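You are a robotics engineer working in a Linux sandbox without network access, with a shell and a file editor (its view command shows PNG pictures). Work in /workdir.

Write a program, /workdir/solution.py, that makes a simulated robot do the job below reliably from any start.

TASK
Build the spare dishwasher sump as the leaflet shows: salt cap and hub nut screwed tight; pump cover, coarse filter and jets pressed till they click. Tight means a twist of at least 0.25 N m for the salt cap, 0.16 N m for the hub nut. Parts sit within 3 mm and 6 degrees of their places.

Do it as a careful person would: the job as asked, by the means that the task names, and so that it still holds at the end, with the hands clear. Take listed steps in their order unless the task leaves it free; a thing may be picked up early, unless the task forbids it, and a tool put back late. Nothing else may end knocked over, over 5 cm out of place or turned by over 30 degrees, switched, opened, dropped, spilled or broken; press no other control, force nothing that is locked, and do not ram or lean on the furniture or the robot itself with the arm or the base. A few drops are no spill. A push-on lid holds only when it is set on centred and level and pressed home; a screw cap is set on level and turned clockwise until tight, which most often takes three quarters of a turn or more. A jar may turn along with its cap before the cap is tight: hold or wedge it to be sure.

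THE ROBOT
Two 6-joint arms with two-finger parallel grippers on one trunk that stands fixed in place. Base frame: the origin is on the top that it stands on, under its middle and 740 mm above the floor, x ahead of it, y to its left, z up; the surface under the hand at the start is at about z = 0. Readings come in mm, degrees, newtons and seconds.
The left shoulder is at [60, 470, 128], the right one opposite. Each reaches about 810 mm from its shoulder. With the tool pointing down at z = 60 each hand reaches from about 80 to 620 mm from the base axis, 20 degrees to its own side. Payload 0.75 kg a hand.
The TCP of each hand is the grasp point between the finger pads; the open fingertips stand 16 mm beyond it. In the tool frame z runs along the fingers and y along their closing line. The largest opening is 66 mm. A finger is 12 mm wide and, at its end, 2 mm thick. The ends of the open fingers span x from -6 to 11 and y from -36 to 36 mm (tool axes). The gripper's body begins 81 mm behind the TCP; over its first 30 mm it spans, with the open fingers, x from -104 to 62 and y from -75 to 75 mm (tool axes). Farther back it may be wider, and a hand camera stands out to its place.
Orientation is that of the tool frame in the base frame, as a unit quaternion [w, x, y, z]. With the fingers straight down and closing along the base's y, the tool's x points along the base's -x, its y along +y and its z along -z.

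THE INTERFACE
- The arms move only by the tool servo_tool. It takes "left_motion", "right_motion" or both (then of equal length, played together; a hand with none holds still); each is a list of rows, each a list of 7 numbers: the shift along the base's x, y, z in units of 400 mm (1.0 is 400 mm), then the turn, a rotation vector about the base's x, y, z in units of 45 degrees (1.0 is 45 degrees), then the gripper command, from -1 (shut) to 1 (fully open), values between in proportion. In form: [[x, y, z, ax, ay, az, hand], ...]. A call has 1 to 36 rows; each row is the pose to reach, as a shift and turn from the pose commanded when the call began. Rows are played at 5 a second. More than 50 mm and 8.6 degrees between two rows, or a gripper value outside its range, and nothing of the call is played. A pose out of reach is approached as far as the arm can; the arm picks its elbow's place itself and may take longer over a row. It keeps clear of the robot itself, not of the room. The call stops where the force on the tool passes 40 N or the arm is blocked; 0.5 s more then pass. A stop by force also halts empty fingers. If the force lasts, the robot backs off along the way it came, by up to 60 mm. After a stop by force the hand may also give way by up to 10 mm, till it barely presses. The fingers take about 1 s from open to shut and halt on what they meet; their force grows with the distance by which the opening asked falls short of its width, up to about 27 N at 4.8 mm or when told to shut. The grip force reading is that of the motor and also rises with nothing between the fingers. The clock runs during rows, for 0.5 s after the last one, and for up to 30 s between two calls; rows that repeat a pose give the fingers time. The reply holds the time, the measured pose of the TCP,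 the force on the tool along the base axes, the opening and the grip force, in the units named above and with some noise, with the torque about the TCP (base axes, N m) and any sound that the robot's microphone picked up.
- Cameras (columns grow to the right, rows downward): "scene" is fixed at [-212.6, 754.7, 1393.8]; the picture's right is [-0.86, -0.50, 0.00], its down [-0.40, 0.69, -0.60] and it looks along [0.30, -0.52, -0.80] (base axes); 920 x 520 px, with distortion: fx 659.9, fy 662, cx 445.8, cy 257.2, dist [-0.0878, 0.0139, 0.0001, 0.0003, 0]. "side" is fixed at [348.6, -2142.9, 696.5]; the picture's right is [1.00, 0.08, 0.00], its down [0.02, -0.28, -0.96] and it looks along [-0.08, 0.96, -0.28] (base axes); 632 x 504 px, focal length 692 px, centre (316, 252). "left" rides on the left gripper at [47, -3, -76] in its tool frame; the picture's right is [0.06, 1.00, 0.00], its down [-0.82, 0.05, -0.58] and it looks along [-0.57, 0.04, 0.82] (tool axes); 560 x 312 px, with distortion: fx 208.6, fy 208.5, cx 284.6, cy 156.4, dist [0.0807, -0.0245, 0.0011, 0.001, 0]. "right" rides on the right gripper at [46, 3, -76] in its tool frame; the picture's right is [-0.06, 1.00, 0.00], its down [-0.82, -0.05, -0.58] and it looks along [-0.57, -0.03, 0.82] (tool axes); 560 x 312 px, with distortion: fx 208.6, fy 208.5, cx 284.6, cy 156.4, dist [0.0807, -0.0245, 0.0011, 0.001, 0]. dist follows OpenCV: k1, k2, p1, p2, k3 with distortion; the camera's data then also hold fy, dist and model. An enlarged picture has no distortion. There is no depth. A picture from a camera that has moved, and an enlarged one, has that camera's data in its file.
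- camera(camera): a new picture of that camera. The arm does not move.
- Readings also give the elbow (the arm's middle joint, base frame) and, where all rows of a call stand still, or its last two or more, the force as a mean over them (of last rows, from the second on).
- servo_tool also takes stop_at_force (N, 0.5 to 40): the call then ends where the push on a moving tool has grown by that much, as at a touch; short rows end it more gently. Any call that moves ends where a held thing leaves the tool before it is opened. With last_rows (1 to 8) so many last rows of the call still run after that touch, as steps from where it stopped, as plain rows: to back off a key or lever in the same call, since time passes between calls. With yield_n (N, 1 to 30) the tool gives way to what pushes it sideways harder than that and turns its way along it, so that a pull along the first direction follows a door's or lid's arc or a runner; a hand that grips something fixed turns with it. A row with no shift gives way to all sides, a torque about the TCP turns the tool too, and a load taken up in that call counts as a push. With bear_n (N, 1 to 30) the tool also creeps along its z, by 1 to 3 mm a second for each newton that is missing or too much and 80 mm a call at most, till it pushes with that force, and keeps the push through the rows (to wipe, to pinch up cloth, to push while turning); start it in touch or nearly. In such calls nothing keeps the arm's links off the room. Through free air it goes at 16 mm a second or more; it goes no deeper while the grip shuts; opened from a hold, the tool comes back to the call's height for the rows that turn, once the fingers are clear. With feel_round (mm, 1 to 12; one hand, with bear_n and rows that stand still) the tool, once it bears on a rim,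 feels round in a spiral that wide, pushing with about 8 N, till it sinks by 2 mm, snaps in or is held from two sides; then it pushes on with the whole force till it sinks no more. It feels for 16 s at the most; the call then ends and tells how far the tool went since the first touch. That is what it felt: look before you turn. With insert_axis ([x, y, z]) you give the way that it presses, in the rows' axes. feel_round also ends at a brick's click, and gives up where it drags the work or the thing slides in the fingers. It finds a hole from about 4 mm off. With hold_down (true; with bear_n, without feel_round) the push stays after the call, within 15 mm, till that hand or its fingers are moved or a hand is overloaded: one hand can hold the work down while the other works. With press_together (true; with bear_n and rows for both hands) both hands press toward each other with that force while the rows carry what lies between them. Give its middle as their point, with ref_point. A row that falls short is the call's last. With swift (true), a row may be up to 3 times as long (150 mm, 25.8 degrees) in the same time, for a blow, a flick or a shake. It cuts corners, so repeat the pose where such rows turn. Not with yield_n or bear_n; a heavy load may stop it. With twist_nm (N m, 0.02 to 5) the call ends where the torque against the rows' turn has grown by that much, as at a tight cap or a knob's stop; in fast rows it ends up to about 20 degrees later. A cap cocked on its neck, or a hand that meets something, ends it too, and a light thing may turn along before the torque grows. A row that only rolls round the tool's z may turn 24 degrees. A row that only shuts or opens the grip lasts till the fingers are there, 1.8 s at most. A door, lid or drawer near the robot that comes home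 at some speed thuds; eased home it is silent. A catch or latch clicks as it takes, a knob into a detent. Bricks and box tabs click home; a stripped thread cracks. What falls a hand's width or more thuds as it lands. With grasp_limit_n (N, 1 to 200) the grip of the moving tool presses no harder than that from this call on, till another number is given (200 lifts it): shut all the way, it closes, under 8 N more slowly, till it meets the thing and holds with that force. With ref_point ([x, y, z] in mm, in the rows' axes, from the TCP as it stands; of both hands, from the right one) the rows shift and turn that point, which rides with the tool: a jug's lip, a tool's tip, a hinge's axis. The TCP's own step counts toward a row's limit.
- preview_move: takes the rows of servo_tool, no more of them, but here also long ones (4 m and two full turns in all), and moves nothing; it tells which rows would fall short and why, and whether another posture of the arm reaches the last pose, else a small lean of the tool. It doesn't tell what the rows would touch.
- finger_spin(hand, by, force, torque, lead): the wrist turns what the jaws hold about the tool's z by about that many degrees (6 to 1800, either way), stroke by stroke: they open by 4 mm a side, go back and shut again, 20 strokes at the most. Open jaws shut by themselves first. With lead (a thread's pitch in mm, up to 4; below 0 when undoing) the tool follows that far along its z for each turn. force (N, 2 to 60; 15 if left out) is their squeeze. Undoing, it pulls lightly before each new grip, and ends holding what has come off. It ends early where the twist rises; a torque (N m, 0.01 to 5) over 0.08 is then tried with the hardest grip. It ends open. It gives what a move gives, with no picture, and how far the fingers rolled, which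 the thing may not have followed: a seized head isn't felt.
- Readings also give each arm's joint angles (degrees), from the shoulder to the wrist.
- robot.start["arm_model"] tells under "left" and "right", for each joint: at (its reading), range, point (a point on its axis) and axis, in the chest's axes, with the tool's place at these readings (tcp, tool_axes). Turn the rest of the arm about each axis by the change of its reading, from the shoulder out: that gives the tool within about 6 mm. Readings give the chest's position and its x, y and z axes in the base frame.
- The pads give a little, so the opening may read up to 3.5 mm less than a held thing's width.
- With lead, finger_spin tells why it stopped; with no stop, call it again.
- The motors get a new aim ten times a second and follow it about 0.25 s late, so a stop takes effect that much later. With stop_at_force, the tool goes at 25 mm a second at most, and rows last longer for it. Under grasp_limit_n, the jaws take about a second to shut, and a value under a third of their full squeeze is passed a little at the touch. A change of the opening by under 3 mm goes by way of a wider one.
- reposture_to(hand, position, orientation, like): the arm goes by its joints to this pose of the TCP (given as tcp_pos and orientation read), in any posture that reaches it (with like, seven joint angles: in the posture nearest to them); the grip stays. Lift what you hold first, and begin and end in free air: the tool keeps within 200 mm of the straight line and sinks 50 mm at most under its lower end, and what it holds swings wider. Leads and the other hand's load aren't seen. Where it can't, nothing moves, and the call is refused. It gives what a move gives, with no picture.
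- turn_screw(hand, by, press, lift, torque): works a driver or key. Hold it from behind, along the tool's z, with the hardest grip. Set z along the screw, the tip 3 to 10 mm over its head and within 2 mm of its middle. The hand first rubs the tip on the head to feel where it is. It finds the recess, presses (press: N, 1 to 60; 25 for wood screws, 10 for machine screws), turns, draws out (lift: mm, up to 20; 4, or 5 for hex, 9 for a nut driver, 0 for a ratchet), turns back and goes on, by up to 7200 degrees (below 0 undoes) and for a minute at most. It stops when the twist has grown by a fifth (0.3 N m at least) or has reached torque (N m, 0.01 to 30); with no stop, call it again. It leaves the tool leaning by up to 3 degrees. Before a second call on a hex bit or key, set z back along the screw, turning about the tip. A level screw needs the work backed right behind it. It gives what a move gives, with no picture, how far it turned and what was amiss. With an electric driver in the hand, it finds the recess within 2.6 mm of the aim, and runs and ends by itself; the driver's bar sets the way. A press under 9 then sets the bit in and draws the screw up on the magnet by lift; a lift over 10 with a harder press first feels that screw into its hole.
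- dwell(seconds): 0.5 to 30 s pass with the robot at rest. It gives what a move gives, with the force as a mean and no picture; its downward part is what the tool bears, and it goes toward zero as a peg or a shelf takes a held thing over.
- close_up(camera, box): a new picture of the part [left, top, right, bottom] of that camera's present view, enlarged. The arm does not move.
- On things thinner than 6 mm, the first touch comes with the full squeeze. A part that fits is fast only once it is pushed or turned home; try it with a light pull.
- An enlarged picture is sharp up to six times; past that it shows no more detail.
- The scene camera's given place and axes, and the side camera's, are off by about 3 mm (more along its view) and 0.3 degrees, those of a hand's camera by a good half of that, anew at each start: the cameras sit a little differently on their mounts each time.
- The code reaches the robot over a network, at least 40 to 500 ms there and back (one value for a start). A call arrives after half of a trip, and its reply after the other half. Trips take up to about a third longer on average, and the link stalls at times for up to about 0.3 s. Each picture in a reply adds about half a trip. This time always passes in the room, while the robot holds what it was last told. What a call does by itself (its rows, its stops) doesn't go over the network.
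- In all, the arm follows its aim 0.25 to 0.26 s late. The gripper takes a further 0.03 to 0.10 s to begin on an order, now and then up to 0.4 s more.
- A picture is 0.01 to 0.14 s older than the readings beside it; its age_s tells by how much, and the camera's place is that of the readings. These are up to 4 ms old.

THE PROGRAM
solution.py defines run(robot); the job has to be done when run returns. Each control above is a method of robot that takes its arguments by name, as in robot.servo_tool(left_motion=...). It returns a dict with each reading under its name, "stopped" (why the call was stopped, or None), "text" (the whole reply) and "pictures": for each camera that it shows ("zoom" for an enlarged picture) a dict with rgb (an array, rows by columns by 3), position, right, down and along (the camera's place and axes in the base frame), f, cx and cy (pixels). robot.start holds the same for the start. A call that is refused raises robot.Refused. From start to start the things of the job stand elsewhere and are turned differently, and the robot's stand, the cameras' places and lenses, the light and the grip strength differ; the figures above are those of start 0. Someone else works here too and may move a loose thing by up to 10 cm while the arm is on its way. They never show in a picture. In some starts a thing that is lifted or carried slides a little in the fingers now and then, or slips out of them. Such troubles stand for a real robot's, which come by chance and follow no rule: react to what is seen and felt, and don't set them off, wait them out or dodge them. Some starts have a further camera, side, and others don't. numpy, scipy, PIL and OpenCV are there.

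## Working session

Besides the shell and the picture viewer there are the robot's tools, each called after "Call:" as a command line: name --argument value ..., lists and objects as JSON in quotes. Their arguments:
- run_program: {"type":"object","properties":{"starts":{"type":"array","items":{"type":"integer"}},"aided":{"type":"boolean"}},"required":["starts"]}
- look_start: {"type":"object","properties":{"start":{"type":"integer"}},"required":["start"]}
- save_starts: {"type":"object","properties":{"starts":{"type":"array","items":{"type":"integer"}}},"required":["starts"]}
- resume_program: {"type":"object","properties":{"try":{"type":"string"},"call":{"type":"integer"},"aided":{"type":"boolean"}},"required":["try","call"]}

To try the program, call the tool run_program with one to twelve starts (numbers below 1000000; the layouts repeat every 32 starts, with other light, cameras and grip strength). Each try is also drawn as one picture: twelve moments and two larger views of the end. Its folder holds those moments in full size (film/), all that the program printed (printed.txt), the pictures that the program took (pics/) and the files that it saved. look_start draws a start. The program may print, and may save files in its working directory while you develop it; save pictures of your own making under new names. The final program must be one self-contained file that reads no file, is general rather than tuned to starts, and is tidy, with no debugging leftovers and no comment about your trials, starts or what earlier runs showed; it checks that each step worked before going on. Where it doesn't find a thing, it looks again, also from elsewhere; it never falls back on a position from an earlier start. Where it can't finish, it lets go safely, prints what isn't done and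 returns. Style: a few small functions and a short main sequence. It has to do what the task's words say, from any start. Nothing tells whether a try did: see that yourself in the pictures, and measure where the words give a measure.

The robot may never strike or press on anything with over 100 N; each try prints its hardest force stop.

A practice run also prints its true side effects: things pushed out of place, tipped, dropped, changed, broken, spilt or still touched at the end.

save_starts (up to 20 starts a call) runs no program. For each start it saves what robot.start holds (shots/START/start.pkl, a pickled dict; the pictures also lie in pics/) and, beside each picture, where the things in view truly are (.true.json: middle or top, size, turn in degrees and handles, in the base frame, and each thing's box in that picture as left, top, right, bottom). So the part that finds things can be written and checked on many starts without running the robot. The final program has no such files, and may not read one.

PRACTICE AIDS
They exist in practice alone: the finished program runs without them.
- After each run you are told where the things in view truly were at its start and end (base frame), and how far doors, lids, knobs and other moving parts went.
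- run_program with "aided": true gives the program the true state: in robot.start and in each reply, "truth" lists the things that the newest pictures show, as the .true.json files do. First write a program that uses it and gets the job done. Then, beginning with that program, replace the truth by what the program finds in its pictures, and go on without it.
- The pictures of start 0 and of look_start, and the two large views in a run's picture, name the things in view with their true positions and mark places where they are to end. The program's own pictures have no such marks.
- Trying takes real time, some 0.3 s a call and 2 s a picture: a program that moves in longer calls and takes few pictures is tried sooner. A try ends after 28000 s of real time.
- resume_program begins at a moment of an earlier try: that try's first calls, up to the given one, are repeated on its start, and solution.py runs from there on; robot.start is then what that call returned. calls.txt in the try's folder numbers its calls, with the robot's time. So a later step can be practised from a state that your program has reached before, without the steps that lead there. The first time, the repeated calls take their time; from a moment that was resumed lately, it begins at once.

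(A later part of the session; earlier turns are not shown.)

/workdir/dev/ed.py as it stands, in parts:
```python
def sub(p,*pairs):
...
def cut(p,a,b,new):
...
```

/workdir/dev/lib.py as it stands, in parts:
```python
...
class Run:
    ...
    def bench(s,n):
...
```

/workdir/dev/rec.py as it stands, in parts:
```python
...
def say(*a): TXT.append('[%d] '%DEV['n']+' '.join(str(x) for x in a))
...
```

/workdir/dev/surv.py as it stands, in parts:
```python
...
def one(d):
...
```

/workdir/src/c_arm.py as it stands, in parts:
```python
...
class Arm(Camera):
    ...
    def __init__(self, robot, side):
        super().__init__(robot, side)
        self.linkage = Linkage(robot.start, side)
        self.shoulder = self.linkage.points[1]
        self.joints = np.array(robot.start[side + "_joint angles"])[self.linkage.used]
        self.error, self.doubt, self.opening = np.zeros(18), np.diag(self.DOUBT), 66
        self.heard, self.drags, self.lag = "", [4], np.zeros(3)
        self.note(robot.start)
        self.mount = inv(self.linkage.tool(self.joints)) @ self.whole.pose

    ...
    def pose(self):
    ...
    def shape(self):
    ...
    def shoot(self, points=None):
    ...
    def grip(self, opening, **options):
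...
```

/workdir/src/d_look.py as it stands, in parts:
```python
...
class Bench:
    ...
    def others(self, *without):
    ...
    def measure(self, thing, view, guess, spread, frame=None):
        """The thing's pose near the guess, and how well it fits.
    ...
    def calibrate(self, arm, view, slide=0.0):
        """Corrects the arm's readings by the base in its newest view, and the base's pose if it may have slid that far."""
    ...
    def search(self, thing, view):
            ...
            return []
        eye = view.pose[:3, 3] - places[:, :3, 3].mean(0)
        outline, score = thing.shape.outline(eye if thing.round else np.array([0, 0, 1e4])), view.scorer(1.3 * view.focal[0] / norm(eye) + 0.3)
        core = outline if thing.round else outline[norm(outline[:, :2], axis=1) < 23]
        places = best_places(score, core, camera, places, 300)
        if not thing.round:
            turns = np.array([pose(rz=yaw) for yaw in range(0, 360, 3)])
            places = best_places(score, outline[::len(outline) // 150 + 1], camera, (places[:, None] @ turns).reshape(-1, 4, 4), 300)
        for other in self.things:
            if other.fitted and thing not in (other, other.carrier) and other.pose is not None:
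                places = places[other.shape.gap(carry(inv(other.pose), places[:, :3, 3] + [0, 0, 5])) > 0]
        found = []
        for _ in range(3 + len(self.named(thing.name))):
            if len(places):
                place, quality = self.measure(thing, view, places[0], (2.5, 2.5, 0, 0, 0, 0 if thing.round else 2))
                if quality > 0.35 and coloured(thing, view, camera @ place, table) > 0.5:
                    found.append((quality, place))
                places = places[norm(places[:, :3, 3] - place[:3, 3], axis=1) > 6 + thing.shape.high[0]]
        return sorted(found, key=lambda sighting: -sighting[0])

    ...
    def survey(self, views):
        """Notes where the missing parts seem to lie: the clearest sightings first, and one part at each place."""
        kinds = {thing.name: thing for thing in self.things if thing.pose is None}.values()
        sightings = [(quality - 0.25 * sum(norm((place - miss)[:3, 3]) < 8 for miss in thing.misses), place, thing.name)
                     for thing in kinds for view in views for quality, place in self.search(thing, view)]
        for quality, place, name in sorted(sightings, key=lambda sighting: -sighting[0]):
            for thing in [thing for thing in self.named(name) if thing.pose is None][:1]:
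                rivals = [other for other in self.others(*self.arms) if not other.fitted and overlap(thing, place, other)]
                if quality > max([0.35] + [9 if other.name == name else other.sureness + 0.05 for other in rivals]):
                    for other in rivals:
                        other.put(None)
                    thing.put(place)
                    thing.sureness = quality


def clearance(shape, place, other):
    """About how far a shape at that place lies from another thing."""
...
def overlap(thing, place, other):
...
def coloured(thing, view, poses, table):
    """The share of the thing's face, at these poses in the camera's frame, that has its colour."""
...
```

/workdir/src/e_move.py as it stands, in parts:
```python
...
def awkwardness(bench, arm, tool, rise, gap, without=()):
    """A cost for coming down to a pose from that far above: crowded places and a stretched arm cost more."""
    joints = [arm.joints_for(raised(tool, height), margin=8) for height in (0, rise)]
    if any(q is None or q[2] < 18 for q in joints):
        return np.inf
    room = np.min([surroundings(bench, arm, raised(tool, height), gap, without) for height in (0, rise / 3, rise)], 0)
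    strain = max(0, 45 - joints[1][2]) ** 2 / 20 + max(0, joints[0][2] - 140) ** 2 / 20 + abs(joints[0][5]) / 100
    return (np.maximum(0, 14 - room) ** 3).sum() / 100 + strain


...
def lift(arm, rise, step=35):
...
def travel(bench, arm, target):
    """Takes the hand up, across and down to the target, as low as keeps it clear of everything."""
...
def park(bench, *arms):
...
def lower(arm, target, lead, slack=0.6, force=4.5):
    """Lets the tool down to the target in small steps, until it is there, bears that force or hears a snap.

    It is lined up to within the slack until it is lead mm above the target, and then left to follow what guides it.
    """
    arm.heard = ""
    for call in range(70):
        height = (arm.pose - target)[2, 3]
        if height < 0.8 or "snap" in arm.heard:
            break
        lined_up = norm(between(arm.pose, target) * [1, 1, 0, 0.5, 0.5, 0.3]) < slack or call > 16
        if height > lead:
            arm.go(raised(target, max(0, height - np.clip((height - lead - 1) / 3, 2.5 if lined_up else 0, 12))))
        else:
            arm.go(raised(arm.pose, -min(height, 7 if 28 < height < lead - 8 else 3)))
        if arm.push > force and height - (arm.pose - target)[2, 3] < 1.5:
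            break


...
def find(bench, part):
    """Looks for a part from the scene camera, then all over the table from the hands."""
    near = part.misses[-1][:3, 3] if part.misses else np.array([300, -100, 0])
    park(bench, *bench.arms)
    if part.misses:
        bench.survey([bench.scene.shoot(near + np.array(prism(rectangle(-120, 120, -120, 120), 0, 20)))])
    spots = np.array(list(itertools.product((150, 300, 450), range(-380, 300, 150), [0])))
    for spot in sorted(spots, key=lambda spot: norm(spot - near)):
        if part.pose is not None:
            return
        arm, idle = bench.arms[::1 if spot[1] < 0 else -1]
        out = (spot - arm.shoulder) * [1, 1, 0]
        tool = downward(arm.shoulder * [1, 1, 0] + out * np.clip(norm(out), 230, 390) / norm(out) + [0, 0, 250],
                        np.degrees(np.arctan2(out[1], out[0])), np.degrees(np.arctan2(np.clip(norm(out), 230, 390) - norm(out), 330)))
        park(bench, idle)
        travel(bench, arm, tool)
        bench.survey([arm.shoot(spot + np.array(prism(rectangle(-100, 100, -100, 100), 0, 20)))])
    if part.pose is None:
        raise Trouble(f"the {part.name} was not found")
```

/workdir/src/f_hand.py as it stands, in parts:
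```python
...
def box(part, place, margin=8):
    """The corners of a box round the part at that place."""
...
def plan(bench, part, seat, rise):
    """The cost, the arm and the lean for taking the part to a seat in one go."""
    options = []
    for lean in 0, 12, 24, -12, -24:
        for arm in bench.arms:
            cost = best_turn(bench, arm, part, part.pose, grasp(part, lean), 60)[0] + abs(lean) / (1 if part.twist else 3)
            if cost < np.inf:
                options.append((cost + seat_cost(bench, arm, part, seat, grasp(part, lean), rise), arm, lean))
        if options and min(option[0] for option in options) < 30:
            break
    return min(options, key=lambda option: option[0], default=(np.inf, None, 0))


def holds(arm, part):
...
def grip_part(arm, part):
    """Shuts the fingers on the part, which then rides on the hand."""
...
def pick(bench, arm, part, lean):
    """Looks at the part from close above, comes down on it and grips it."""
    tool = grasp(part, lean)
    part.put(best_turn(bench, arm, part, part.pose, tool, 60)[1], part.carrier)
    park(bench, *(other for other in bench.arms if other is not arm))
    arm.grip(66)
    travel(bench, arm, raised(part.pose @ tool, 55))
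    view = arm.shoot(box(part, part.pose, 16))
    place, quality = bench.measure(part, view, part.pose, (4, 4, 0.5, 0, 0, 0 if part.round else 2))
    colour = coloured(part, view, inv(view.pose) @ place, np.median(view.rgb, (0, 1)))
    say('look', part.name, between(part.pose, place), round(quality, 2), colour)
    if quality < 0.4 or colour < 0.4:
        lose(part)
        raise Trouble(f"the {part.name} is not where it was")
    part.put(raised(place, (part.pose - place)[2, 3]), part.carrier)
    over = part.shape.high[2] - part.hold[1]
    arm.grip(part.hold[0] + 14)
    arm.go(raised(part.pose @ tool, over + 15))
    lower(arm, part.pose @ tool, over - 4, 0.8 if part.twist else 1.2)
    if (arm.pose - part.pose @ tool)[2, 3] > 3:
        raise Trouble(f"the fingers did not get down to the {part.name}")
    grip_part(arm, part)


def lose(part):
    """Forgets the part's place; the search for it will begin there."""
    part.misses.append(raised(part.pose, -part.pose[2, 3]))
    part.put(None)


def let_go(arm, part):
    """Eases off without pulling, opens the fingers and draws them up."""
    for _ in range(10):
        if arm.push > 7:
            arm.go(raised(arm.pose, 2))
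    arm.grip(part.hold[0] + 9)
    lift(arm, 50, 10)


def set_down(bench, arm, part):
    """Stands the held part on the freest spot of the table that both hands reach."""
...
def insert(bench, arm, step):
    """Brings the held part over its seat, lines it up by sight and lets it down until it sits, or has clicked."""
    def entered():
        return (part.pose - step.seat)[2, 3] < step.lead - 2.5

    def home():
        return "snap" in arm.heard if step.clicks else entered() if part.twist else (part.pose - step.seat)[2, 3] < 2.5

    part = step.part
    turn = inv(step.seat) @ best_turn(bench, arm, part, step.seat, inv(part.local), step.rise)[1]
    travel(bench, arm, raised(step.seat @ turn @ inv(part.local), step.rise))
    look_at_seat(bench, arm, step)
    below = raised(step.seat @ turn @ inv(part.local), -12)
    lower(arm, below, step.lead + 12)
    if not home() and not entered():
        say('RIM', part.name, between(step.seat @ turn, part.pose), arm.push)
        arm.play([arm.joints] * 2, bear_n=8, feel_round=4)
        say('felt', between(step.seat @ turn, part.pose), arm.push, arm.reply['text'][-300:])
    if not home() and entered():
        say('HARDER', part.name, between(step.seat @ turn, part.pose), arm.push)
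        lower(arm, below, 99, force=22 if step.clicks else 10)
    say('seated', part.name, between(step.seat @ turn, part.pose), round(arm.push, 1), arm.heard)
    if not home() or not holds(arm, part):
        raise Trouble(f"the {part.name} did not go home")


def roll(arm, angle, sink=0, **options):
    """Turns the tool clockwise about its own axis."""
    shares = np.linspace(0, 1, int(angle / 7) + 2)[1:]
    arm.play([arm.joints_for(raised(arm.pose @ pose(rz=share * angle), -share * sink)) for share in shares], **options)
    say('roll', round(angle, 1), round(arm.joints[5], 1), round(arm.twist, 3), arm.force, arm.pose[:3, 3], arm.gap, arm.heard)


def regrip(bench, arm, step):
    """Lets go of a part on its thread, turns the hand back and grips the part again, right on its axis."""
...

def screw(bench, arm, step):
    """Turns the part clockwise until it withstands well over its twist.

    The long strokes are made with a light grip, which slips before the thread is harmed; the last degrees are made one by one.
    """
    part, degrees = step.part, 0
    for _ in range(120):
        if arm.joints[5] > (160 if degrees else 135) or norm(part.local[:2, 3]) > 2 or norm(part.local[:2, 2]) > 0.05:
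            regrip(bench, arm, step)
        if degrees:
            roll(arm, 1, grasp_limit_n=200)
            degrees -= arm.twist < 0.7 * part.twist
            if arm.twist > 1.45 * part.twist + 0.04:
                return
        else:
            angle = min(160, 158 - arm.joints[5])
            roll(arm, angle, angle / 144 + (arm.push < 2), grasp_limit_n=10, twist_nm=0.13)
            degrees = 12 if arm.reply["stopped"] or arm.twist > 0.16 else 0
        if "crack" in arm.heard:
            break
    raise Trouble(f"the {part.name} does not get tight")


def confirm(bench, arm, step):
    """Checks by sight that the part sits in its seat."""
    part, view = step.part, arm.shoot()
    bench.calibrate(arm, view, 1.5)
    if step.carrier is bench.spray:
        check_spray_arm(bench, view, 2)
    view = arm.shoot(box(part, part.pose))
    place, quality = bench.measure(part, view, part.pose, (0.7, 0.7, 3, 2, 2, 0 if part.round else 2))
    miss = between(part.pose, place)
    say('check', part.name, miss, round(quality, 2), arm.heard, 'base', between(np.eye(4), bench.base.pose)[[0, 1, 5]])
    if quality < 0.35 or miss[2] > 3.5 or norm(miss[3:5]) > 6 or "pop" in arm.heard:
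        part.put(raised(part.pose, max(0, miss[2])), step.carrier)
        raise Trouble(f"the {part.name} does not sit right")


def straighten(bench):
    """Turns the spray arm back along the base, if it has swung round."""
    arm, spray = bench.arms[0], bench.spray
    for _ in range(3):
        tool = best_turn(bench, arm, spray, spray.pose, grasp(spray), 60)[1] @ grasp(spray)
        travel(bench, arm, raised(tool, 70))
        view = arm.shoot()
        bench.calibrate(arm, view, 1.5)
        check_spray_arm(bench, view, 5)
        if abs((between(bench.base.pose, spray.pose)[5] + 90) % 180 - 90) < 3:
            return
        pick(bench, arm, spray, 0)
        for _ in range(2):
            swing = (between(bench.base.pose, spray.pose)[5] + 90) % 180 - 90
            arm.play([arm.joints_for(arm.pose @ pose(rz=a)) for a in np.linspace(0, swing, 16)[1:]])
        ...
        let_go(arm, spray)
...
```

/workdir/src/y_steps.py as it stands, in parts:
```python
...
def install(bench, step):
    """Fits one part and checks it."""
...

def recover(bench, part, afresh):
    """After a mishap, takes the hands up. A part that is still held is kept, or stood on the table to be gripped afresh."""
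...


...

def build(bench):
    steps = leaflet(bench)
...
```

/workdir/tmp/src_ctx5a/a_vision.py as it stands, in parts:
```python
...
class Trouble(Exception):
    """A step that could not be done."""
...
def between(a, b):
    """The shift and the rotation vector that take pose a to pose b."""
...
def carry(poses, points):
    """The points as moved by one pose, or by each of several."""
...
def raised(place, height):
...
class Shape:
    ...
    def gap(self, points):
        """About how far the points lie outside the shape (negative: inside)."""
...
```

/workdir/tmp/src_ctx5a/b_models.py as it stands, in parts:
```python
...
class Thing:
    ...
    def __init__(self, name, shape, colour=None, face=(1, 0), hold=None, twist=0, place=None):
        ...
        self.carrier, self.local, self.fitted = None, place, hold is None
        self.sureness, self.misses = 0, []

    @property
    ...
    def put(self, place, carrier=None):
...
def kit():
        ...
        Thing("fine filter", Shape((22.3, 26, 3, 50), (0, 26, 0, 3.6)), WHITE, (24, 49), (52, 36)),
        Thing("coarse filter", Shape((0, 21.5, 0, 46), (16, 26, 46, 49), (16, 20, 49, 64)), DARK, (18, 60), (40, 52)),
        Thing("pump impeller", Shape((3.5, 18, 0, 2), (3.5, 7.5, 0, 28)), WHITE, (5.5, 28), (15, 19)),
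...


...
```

```bash
cd /workdir; cp -r src tmp/src_ctx5b; python3 - <<'E'
import sys; sys.path.insert(0,'dev')
from ed import *
sub('b_models.py',
('(18, 60), (40, 52))','(18, 60), (40, 55))'),
('''        self.sureness, self.misses = 0, []
''','''        self.sureness, self.misses, self.last = 0, [], None
'''))
sub('c_arm.py',
('''self.heard, self.drags, self.lag = "", [4], np.zeros(3)''','''self.heard, self.drags, self.lag, self.failures = "", [4], np.zeros(3), []'''))
sub('d_look.py',
('''        for other in self.things:
            if other.fitted and thing not in (other, other.carrier) and other.pose is not None:
                places = places[other.shape.gap(carry(inv(other.pose), places[:, :3, 3] + [0, 0, 5])) > 0]
''','''        solids = [other for other in self.others(thing, *self.arms) if other.fitted and not (other.carrier and thing is self.base)]
        for other in solids:
            places = places[other.shape.gap(carry(inv(other.pose), places[:, :3, 3] + [0, 0, 5])) > 0]
'''),
('''                if quality > 0.35 and coloured(thing, view, camera @ place, table) > 0.5:
                    found.append((quality, place))
''','''                free = all(clearance(thing.shape, place, other) > -4 for other in solids)
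                if free and quality > 0.35 and coloured(thing, view, camera @ place, table) > 0.5:
                    found.append((quality - place[2, 3] / 400, place))
'''),
('quality - 0.25 * sum(','quality - 0.15 * sum('),
('max([0.35] + [9 if','max([0.42] + [9 if'),
('if not other.fitted and overlap(thing, place, other)]','if not other.fitted and overlap(thing, place, other)]'))
sub('e_move.py',
('''    return (np.maximum(0, 14 - room) ** 3).sum() / 100 + strain
''','''    failed = [between(tool, failure) for failure in arm.failures]
    return (np.maximum(0, 14 - room) ** 3).sum() / 100 + strain + sum(12 + 30 * (norm(f[3:]) < 20) for f in failed if norm(f[:3]) < 30)
'''),
('''crowded places and a stretched arm cost more."""''','''crowding, a stretched arm and failures there cost more."""'''),
('''        if height < 0.8 or "snap" in arm.heard:''','''        if height < 0.8 or "snap" in arm.heard or call and "robot's body" in arm.reply["text"]:'''),
('''    near = part.misses[-1][:3, 3] if part.misses else np.array([300, -100, 0])
    park(bench, *bench.arms)
    if part.misses:
''','''    near = np.array([300, -100, 0]) if part.last is None else part.last
    park(bench, *bench.arms)
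    if part.last is not None:
'''))
sub('f_hand.py',
('''    for lean in 0, 12, 24, -12, -24:''','''    for lean in 0, 12, -12, 24, -24:'''),
('''        if options and min(option[0] for option in options) < 30:''','''        if options and min(option[0] for option in options) < 18 + abs(lean):'''),
('''    park(bench, *(other for other in bench.arms if other is not arm))
    arm.grip(66)
    travel(bench, arm, raised(part.pose @ tool, 55))
    view = arm.shoot(box(part, part.pose, 16))
    place, quality = bench.measure(part, view, part.pose, (4, 4, 0.5, 0, 0, 0 if part.round else 2))
''','''    park(bench, *(other for other in bench.arms if other is not arm))
    arm.failures.append(part.pose @ tool)
    arm.grip(66)
    travel(bench, arm, raised(part.pose @ tool, 55))
    if part.carrier:
        bench.calibrate(arm, arm.shoot(), 1.5)
    view = arm.shoot(box(part, part.pose, 16))
    place, quality = bench.measure(part, view, part.pose, (*((1, 1, 4) if part.carrier else (4, 4, 0.5)), 0, 0, 0 if part.round else 2))
'''),
('''    if quality < 0.4 or colour < 0.4:
        lose(part)
        raise Trouble(f"the {part.name} is not where it was")
    part.put(raised(place, (part.pose - place)[2, 3]), part.carrier)
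''','''    if quality < 0.43 or colour < 0.4:
        part.misses.append(part.pose)
        lose(part)
        raise Trouble(f"the {part.name} is not where it was")
    part.put(place if part.carrier else raised(place, (part.pose - place)[2, 3]), part.carrier)
'''),
('''        raise Trouble(f"the fingers did not get down to the {part.name}")
    grip_part(arm, part)
''','''        raise Trouble(f"the fingers did not get down to the {part.name}")
    grip_part(arm, part)
    arm.failures.pop()
'''),
('''    part.misses.append(raised(part.pose, -part.pose[2, 3]))
    part.put(None)''','''    part.last = part.pose[:3, 3] * [1, 1, 0]
    part.put(None)'''),
('''    arm.grip(part.hold[0] + 9)
    lift(arm, 50, 10)''','''    arm.grip(arm.gap + 10)
    lift(arm, 50, 10)'''),
('< step.lead - 2.5','< step.lead - max(2.5, step.lead / 5)'),
('inv(part.local), -12)','inv(part.local), -15)'),
('lower(arm, below, step.lead + 12)','lower(arm, below, step.lead + 15)'),
('''def roll(arm, angle, sink=0, **options):
    """Turns the tool clockwise about its own axis."""''','''def roll(arm, angle, shift=(0, 0, 0), **options):
    """Turns the tool clockwise about its own axis, and shifts it meanwhile."""'''),
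('raised(arm.pose @ pose(rz=share * angle), -share * sink)','pose(*share * np.array(shift)) @ arm.pose @ pose(rz=share * angle)'),
('% 180 - 90) < 3:','% 180 - 90) < 2:'))
cut('f_hand.py','def screw(','def confirm(','''def screw(bench, arm, step):
    """Turns the part clockwise until it withstands well over its twist.

    The long strokes are made with a light grip, which slips before the thread is harmed, and draw the base back to where
    it stood, as it slides easily. The last degrees are made one by one.
    """
    part, anchor, degrees, twists = step.part, step.seat, 0, []
    for _ in range(70):
        if arm.joints[5] > (160 if degrees else 135) or norm(part.local[:2, 3]) > 2 or norm(part.local[:2, 2]) > 0.05:
            regrip(bench, arm, step)
        if degrees:
            roll(arm, 1, grasp_limit_n=200)
            twists.append(arm.twist - part.twist)
            degrees -= arm.twist < 0.7 * part.twist
            if twists[-1] > 0.4 * part.twist + 0.08 or len(twists) > 15 and np.median(twists[-10:]) > 0.08:
                return
        else:
            angle, back = min(160, 158 - arm.joints[5]), np.clip((anchor - arm.pose)[:2, 3] / 2, -2, 2)
            roll(arm, angle, (*back, -angle / 144 - (arm.push < 2)), grasp_limit_n=10, twist_nm=0.13)
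            degrees = 12 if arm.reply["stopped"] or arm.twist > 0.16 else 0
        if "crack" in arm.heard:
            break
    raise Trouble(f"the {part.name} does not get tight")


''')
sub('e_move.py',('7 if 28 < height < lead - 8','7 if 31 < height < lead - 8'))
cut('y_steps.py','def recover(','def build(','''def recover(bench, step, afresh):
    """After a mishap, takes the hands up. A part that is still held is kept, or stood on the table to be gripped afresh.

    One that slipped out right over its seat is first looked for there.
    """
    part = step.part
    for arm in bench.arms:
        if part.carrier is arm and not holds(arm, part):
            over_seat = norm((part.pose - step.seat)[:2, 3]) < 8
            lose(part)
            if over_seat:
                part.put(raised(step.seat, 3), step.carrier)
        if part.carrier is not arm and arm.opening == 0:
            arm.grip(max(arm.gap, part.hold[0]) + 12)
        if arm.pose[2, 3] < 200:
            lift(arm, 45, 10)
        if part.carrier is arm and afresh:
            set_down(bench, arm, part)


def persist(bench, step):
    """Does a step, with new attempts after mishaps."""
    for attempt in range(10):
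        try:
            if attempt:
                recover(bench, step, afresh=attempt % 2 == 0)
            return install(bench, step)
        except (Trouble, bench.robot.Refused) as trouble:
            print(f"Trying again: {trouble}.")
            say('TROUBLE', trouble)
    recover(bench, step, afresh=True)
    raise Trouble(f"the {step.part.name} could not be fitted")


''')
E
python3 dev/surv.py 018; python3 mk.py tests/full.py;  (python3 dev/mock.py 8 | tail -3) & (python3 dev/mock.py 6 | tail -3); wait; grep -E "TROUBLE|GAVE|Error" tmp/mock/{8,6}/say.txt; grep PLAN tmp/mock/8/say.txt | cut -d' ' -f3- | tr '\n' ';'
```

```text
64 59 []
65 47 []
66 64 []
67 53 []
68 68 []
69 67 []
70 68 []
71 64 []
72 65 []
73 70 []
74 57 ['flat sieve MISSING', 'hub nut MISSING']
75 78 []
spray arm      true 31 [0.59, 0.59, 0.59, 0.6, 0.6] med 0.64 false 1 [0.35]
flat sieve     true 20 [0.56, 0.56, 0.59, 0.6, 0.61] med 0.67 false 55 [0.52, 0.52, 0.53, 0.56, 0.58]
salt cap       true 15 [0.65, 0.68, 0.68, 0.73, 0.73] med 0.79 false 10 [0.42, 0.42, 0.52, 0.54, 0.62]
salt seal      true 24 [0.9, 0.91, 0.91, 0.92, 0.92] med 0.93 false 0 []
pump cover     true 30 [0.73, 0.74, 0.74, 0.75, 0.75] med 0.79 false 3 [0.58, 0.64, 0.78]
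fine filter    true 23 [0.48, 0.51, 0.56, 0.59, 0.6] med 0.63 false 43 [0.46, 0.46, 0.48, 0.49, 0.63]
coarse filter  true 20 [0.64, 0.65, 0.66, 0.67, 0.68] med 0.72 false 43 [0.49, 0.5, 0.5, 0.51, 0.51]
pump impeller  true 29 [0.59, 0.7, 0.71, 0.71, 0.71] med 0.76 false 28 [0.42, 0.42, 0.43, 0.44, 0.6]
hub nut        true 20 [0.71, 0.72, 0.73, 0.73, 0.74] med 0.77 false 40 [0.56, 0.58, 0.6, 0.63, 0.65]
thrust ring    true 30 [0.67, 0.67, 0.78, 0.78, 0.81] med 0.85 false 28 [0.42, 0.42, 0.43, 0.43, 0.44]
hub washer     true 25 [0.72, 0.74, 0.74, 0.75, 0.75] med 0.78 false 18 [0.4, 0.41, 0.41, 0.43, 0.43]
blue jet       true 102 [0.37, 0.8, 0.81, 0.81, 0.82] med 0.865 false 13 [0.38, 0.39, 0.39, 0.4, 0.44]
[758] check orange jet [0. 0. 0. 0. 0. 0.] 0.9 snap base [329. -83.   0.]
[763] spray [ 0.  0. 91.  0.  0.  0.] 0.9

[762] check orange jet [0. 0. 0. 0. 0. 0.] 0.9 snap base [363. -95.  -3.]
[767] spray [ 0. -0. 91.  0.  0. -0.] 0.9

tmp/mock/8/say.txt:[191] TROUBLE the right hand has no free way to [ 94.  90. 126.]
pump impeller 28.5 right 0;pump cover 16.6 right 12;fine filter 7.6 left 0;flat sieve 12.3 left 0;coarse filter 14.3 right 0;coarse filter 8.6 left 12;salt seal 17.5 right 0;salt cap 5.8 right 0;thrust ring 3.8 right 0;spray arm 0.7 right 0;hub washer 18.9 right 0;hub nut 0.3 left 0;hub nut 1.3 right 0;orange jet 3.5 right 0;blue jet 5.5 right 0;blue jet 9.2 right 0;blue jet 4.0 right 0;blue jet 14.9 right 0;orange jet 11.9 right 12;
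```

```bash
cd /workdir && ls && wc -l src/*.py solution.py
```

```text
dev
mk.py
pics
runs
shots
solution.py
src
start0
tests
tmp
   233 src/a_vision.py
    97 src/b_models.py
   163 src/c_arm.py
   132 src/d_look.py
   135 src/e_move.py
   275 src/f_hand.py
   107 src/y_steps.py
  1197 solution.py
  2339 total
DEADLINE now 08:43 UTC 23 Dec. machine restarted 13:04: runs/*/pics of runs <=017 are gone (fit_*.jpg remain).
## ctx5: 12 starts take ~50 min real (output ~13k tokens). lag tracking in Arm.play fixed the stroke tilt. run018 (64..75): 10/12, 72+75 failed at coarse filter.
```

```bash
cd /workdir && cat src/y_steps.py src/f_hand.py
```

```text
# ---------------------------------------------------------------- the job

class Step:
    """A part's seat on its carrier. On its way down the part first meets its guide lead mm above it."""

    def __init__(self, part, carrier, place, lead, clicks=False):
        self.part, self.carrier, self.place, self.lead, self.clicks = part, carrier, pose(*place), lead, clicks
        self.rise = lead + 22 if any(place[:2]) else 154 - place[2]

    @property
    def seat(self):
        return self.carrier.pose @ self.place


def leaflet(bench):
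    """The steps in their order."""
    steps = [Step(bench.named(name)[0], bench.base, *rest) for name, *rest in (
        ("pump impeller", (*PUMP, 10), 20), ("pump cover", (*PUMP, 32), 8, True), ("fine filter", (*FILTER, 10), 30),
        ("flat sieve", (*FILTER, 40), 20), ("coarse filter", (*FILTER, 14), 46, True), ("salt seal", (*NECK, 40), 22),
        ("salt cap", (*NECK, 48), 14), ("thrust ring", (0, 0, 82), 37), ("spray arm", (0, 0, 91), 28),
        ("hub washer", (0, 0, 108), 11), ("hub nut", (0, 0, 118), 14))]
    orange, blue = bench.named("orange jet"), bench.named("blue jet")
    return steps + [Step(jet, bench.spray, (0, y, 16), 8, True) for jet, y in zip([orange[0], *blue, orange[1]], PEGS)]


def prepare(bench):
    """Finds the base and the parts, and the errors of both arms."""
    bench.survey(find_base(bench))
    for arm in reversed(bench.arms):
        tune(bench, arm)
        park(bench, arm)
    for zone in bench.named("zone"):
        zone.put(pose(*np.mean([arm.error[:2] for arm in bench.arms], 0)))
    for part in bench.things:
        if part.pose is None:
            say('MISSING', part.name)
            find(bench, part)


def install(bench, step):
    """Fits one part and checks it."""
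    part = step.part
    if part.twist and part.carrier is bench.base:
        arm = bench.arms[0]
        pick(bench, arm, part, 0)
    else:
        arm = fetch(bench, step)
        insert(bench, arm, step)
    try:
        if part.twist:
            screw(bench, arm, step)
    finally:
        part.put(step.seat @ pose(rz=0 if part.round else 180 * round(between(step.seat, part.pose)[5] / 180)), step.carrier)
        let_go(arm, part)
    confirm(bench, arm, step)
    part.fitted = True


def recover(bench, step, afresh):
    """After a mishap, takes the hands up. A part that is still held is kept, or stood on the table to be gripped afresh.

    One that slipped out right over its seat is first looked for there.
    """
    part = step.part
    for arm in bench.arms:
        if part.carrier is arm and not holds(arm, part):
            over_seat = norm((part.pose - step.seat)[:2, 3]) < 8
            lose(part)
            if over_seat:
                part.put(raised(step.seat, 3), step.carrier)
        if part.carrier is not arm and arm.opening == 0:
            arm.grip(max(arm.gap, part.hold[0]) + 12)
        if arm.pose[2, 3] < 200:
            lift(arm, 45, 10)
        if part.carrier is arm and afresh:
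            set_down(bench, arm, part)


def persist(bench, step):
    """Does a step, with new attempts after mishaps."""
    for attempt in range(10):
        try:
            if attempt:
                recover(bench, step, afresh=attempt % 2 == 0)
            return install(bench, step)
        except (Trouble, bench.robot.Refused) as trouble:
            print(f"Trying again: {trouble}.")
            say('TROUBLE', trouble)
    recover(bench, step, afresh=True)
    raise Trouble(f"the {step.part.name} could not be fitted")


def build(bench):
    steps = leaflet(bench)
    try:
        if not bench.arms[0].error.any():
            prepare(bench)
        for step in steps:
            if not step.part.fitted:
                persist(bench, step)
        straighten(bench)
    except (Trouble, bench.robot.Refused) as trouble:
        print(f"Stopped: {trouble}. Not fitted: {', '.join(step.part.name for step in steps if not step.part.fitted) or 'nothing'}.")
        say('GAVE UP', trouble)
    park(bench, *bench.arms)


# ---------------------------------------------------------------- picking a part up

def box(part, place, margin=8):
    """The corners of a box round the part at that place."""
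    low, high = part.shape.low - margin, part.shape.high + margin
    return carry(place, np.array(prism(rectangle(low[0], high[0], low[1], high[1]), 0, high[2] - margin)))


def grasp(part, lean=0):
    """The tool's pose in the frame of the gripped part. A part that is screwed on lies on the tool's axis."""
    return pose(0, 0, part.hold[1] + 6, 0, 0, 0 if part.round else 90) @ pose(ry=180 + lean) @ pose(0 if part.twist else -2.8, 0, -10)


def best_turn(bench, arm, part, place, tool, rise):
    """The cost and the part's pose for the handiest way round that the tool can stand at the part."""
    turned = [place @ pose(rz=yaw) for yaw in range(0, 360, 15 if part.round else 180)]
    costs = [awkwardness(bench, arm, p @ tool, rise, min(part.hold[0] + 14, 66), [part]) for p in turned]
    return min(costs), turned[int(np.argmin(costs))]


def seat_cost(bench, arm, part, seat, tool, rise):
    """The cost of bringing the part to a seat. A part that is screwed on must also be in reach with the tool upright."""
    return max(best_turn(bench, arm, part, seat, way, rise)[0] for way in ([tool, grasp(part)] if part.twist else [tool]))


def plan(bench, part, seat, rise):
    """The cost, the arm and the lean for taking the part to a seat in one go."""
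    options = []
    for lean in 0, 12, -12, 24, -24:
        for arm in bench.arms:
            cost = best_turn(bench, arm, part, part.pose, grasp(part, lean), 60)[0] + abs(lean) / (1 if part.twist else 3)
            if cost < np.inf:
                options.append((cost + seat_cost(bench, arm, part, seat, grasp(part, lean), rise), arm, lean))
        if options and min(option[0] for option in options) < 18 + abs(lean):
            break
    return min(options, key=lambda option: option[0], default=(np.inf, None, 0))


def holds(arm, part):
    return arm.opening == 0 and abs(arm.gap - part.hold[0] + 1.3) < 2.5


def grip_part(arm, part):
    """Shuts the fingers on the part, which then rides on the hand."""
    arm.grip(0, grasp_limit_n=200)
    if not holds(arm, part):
        raise Trouble(f"the {part.name} is not in the fingers")
    part.put(part.pose, arm)
    part.local[1, 3] = 0


def pick(bench, arm, part, lean):
    """Looks at the part from close above, comes down on it and grips it."""
    tool = grasp(part, lean)
    part.put(best_turn(bench, arm, part, part.pose, tool, 60)[1], part.carrier)
    park(bench, *(other for other in bench.arms if other is not arm))
    arm.failures.append(part.pose @ tool)
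    arm.grip(66)
    travel(bench, arm, raised(part.pose @ tool, 55))
    if part.carrier:
        bench.calibrate(arm, arm.shoot(), 1.5)
    view = arm.shoot(box(part, part.pose, 16))
    place, quality = bench.measure(part, view, part.pose, (*((1, 1, 4) if part.carrier else (4, 4, 0.5)), 0, 0, 0 if part.round else 2))
    colour = coloured(part, view, inv(view.pose) @ place, np.median(view.rgb, (0, 1)))
    say('look', part.name, between(part.pose, place), round(quality, 2), colour)
    if quality < 0.43 or colour < 0.4:
        part.misses.append(part.pose)
        lose(part)
        raise Trouble(f"the {part.name} is not where it was")
    part.put(place if part.carrier else raised(place, (part.pose - place)[2, 3]), part.carrier)
    over = part.shape.high[2] - part.hold[1]
    arm.grip(part.hold[0] + 14)
    arm.go(raised(part.pose @ tool, over + 15))
    lower(arm, part.pose @ tool, over - 4, 0.8 if part.twist else 1.2)
    if (arm.pose - part.pose @ tool)[2, 3] > 3:
        raise Trouble(f"the fingers did not get down to the {part.name}")
    grip_part(arm, part)
    arm.failures.pop()


def lose(part):
    """Forgets the part's place; the search for it will begin there."""
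    part.last = part.pose[:3, 3] * [1, 1, 0]
    part.put(None)


def let_go(arm, part):
    """Eases off without pulling, opens the fingers and draws them up."""
    for _ in range(10):
        if arm.push > 7:
            arm.go(raised(arm.pose, 2))
    arm.grip(arm.gap + 10)
    lift(arm, 50, 10)


def set_down(bench, arm, part):
    """Stands the held part on the freest spot of the table that both hands reach."""
    spots = [pose(x, y) for x in (175, 195, 215) for y in range(-80, 81, 20)]
    spot = max(spots, key=lambda p: min(50, *(clearance(part.shape, p, other) for other in bench.others(part, *bench.arms))) - abs(p[1, 3]) / 8)
    target = best_turn(bench, arm, part, spot, inv(part.local), 30)[1] @ inv(part.local)
    travel(bench, arm, raised(target, 25))
    check_hold(bench, arm, part, arm.shoot(box(part, part.pose)))
    lower(arm, pose(*spot[:2, 3], -10, rz=between(spot, part.pose)[5]) @ inv(part.local), 22, 3)
    part.put(pose(*part.pose[:2, 3], rz=between(spot, part.pose)[5]))
    let_go(arm, part)


def fetch(bench, step):
    """Returns an arm that holds the part and can take it to its seat. If need be, the other arm passes it on."""
    part = step.part
    for _ in range(3):
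        if part.carrier in bench.arms:
            if seat_cost(bench, part.carrier, part, step.seat, inv(part.local), step.rise) < 200:
                return part.carrier
            set_down(bench, part.carrier, part)
        if part.pose is None:
            find(bench, part)
        cost, arm, lean = plan(bench, part, step.seat, step.rise)
        if cost > 80 and (relay := plan(bench, part, pose(195, 0), 30))[0] + 70 < cost:
            cost, arm, lean = relay
        if cost == np.inf:
            break
        say('PLAN', part.name, round(cost, 1), arm.name, lean)
        pick(bench, arm, part, lean)
        lift(arm, 35)
    raise Trouble(f"no hand can take the {part.name} to its seat")


# ---------------------------------------------------------------- fitting a part

def check_hold(bench, arm, part, view):
    """Measures how the part lies in the fingers, where it may have slid."""
    if not holds(arm, part):
        raise Trouble(f"the {part.name} has slipped out")
    fits = [bench.measure(part, view, part.pose, spread, arm.pose) for spread in ((1.5, 0.4, 1, 0.4, 1, 0.4), (4, 0.5, 4, 0.5, 6, 1))]
    place, quality = fits[1] if fits[1][1] > fits[0][1] + 0.07 else fits[0]
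    say('hold', part.name, arm.gap, between(part.local, inv(arm.pose) @ place), [round(float(f[1]), 2) for f in fits])
    part.put(place, arm)


def check_spray_arm(bench, view, turn):
    """Measures the spray arm on its spindle, where it may have turned that far."""
    place, quality = bench.measure(bench.spray, view, bench.spray.pose, (0.5, 0.5, 0.5, 0.2, 0.2, turn))
    say('spray', between(bench.base.pose, place), round(quality, 2))
    if quality > 0.35:
        bench.spray.put(place, bench.base)


def look_at_seat(bench, arm, step):
    """Brings the hand's readings, the base, the spray arm and the held part up to date."""
    part, view = step.part, arm.shoot()
    if not bench.calibrate(arm, view, 1.5) and not bench.calibrate(arm, view, 6):
        find_base(bench)
        raise Trouble("the base was not where it had been")
    if step.carrier is bench.spray:
        check_spray_arm(bench, view, 3)
    view = arm.shoot(np.vstack([box(part, part.pose), box(part, raised(step.seat, step.lead))]))
    if step.carrier is bench.spray:
        check_spray_arm(bench, view, 0.5)
    else:
        bench.calibrate(arm, view, 0.3)
    check_hold(bench, arm, part, view)


def insert(bench, arm, step):
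    """Brings the held part over its seat, lines it up by sight and lets it down until it sits, or has clicked."""
    def entered():
        return (part.pose - step.seat)[2, 3] < step.lead - max(2.5, step.lead / 5)

    def home():
        return "snap" in arm.heard if step.clicks else entered() if part.twist else (part.pose - step.seat)[2, 3] < 2.5

    part = step.part
    turn = inv(step.seat) @ best_turn(bench, arm, part, step.seat, inv(part.local), step.rise)[1]
    travel(bench, arm, raised(step.seat @ turn @ inv(part.local), step.rise))
    look_at_seat(bench, arm, step)
    below = raised(step.seat @ turn @ inv(part.local), -15)
    lower(arm, below, step.lead + 15)
    if not home() and not entered():
        say('RIM', part.name, between(step.seat @ turn, part.pose), arm.push)
        arm.play([arm.joints] * 2, bear_n=8, feel_round=4)
        say('felt', between(step.seat @ turn, part.pose), arm.push, arm.reply['text'][-300:])
    if not home() and entered():
        say('HARDER', part.name, between(step.seat @ turn, part.pose), arm.push)
        lower(arm, below, 99, force=22 if step.clicks else 10)
    say('seated', part.name, between(step.seat @ turn, part.pose), round(arm.push, 1), arm.heard)
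    if not home() or not holds(arm, part):
        raise Trouble(f"the {part.name} did not go home")


def roll(arm, angle, shift=(0, 0, 0), **options):
    """Turns the tool clockwise about its own axis, and shifts it meanwhile."""
    shares = np.linspace(0, 1, int(angle / 7) + 2)[1:]
    arm.play([arm.joints_for(pose(*share * np.array(shift)) @ arm.pose @ pose(rz=share * angle)) for share in shares], **options)
    say('roll', round(angle, 1), round(arm.joints[5], 1), round(arm.twist, 3), arm.force, arm.pose[:3, 3], arm.gap, arm.heard)


def regrip(bench, arm, step):
    """Lets go of a part on its thread, turns the hand back and grips the part again, right on its axis."""
    part = step.part
    part.put(raised(step.seat, (part.pose - step.seat)[2, 3]), bench.base)
    arm.grip(part.hold[0] + 12)
    turn = between(part.pose, arm.tool(np.r_[arm.joints[:5], -155]) @ inv(grasp(part)))[5]
    arm.go(part.pose @ pose(rz=turn) @ grasp(part))
    view = arm.shoot()
    bench.calibrate(arm, view, 1.5)
    place, quality = bench.measure(part, view, part.pose, (0.4, 0.4, 2, 0.3, 0.3, 0))
    part.put(raised(step.seat, max(0, (place - step.seat)[2, 3])) @ pose(rz=turn), bench.base)
    for _ in range(5):
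        if norm(between(arm.pose, part.pose @ grasp(part)) * [1, 1, 0.25, 0.5, 0.5, 0.1]) > 0.7:
            arm.go(part.pose @ grasp(part))
    say('regrip', between(part.pose @ grasp(part), arm.pose), 'height', round((place - step.seat)[2, 3], 1), round(quality, 2))
    grip_part(arm, part)


def screw(bench, arm, step):
    """Turns the part clockwise until it withstands well over its twist.

    The long strokes are made with a light grip, which slips before the thread is harmed, and draw the base back to where
    it stood, as it slides easily. The last degrees are made one by one.
    """
    part, anchor, degrees, twists = step.part, step.seat, 0, []
    for _ in range(70):
        if arm.joints[5] > (160 if degrees else 135) or norm(part.local[:2, 3]) > 2 or norm(part.local[:2, 2]) > 0.05:
            regrip(bench, arm, step)
        if degrees:
            roll(arm, 1, grasp_limit_n=200)
            twists.append(arm.twist - part.twist)
            degrees -= arm.twist < 0.7 * part.twist
            if twists[-1] > 0.4 * part.twist + 0.08 or len(twists) > 15 and np.median(twists[-10:]) > 0.08:
                return
        else:
            angle, back = min(160, 158 - arm.joints[5]), np.clip((anchor - arm.pose)[:2, 3] / 2, -2, 2)
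            roll(arm, angle, (*back, -angle / 144 - (arm.push < 2)), grasp_limit_n=10, twist_nm=0.13)
            degrees = 12 if arm.reply["stopped"] or arm.twist > 0.16 else 0
        if "crack" in arm.heard:
            break
    raise Trouble(f"the {part.name} does not get tight")


def confirm(bench, arm, step):
    """Checks by sight that the part sits in its seat."""
    part, view = step.part, arm.shoot()
    bench.calibrate(arm, view, 1.5)
    if step.carrier is bench.spray:
        check_spray_arm(bench, view, 2)
    view = arm.shoot(box(part, part.pose))
    place, quality = bench.measure(part, view, part.pose, (0.7, 0.7, 3, 2, 2, 0 if part.round else 2))
    miss = between(part.pose, place)
    say('check', part.name, miss, round(quality, 2), arm.heard, 'base', between(np.eye(4), bench.base.pose)[[0, 1, 5]])
    if quality < 0.35 or miss[2] > 3.5 or norm(miss[3:5]) > 6 or "pop" in arm.heard:
        part.put(raised(part.pose, max(0, miss[2])), step.carrier)
        raise Trouble(f"the {part.name} does not sit right")


def straighten(bench):
    """Turns the spray arm back along the base, if it has swung round."""
    arm, spray = bench.arms[0], bench.spray
    for _ in range(3):
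        tool = best_turn(bench, arm, spray, spray.pose, grasp(spray), 60)[1] @ grasp(spray)
        travel(bench, arm, raised(tool, 70))
        view = arm.shoot()
        bench.calibrate(arm, view, 1.5)
        check_spray_arm(bench, view, 5)
        if abs((between(bench.base.pose, spray.pose)[5] + 90) % 180 - 90) < 2:
            return
        pick(bench, arm, spray, 0)
        for _ in range(2):
            swing = (between(bench.base.pose, spray.pose)[5] + 90) % 180 - 90
            arm.play([arm.joints_for(arm.pose @ pose(rz=a)) for a in np.linspace(0, swing, 16)[1:]])
        spray.put(spray.pose, bench.base)
        let_go(arm, spray)
    raise Trouble("the spray arm does not lie along the base")
```

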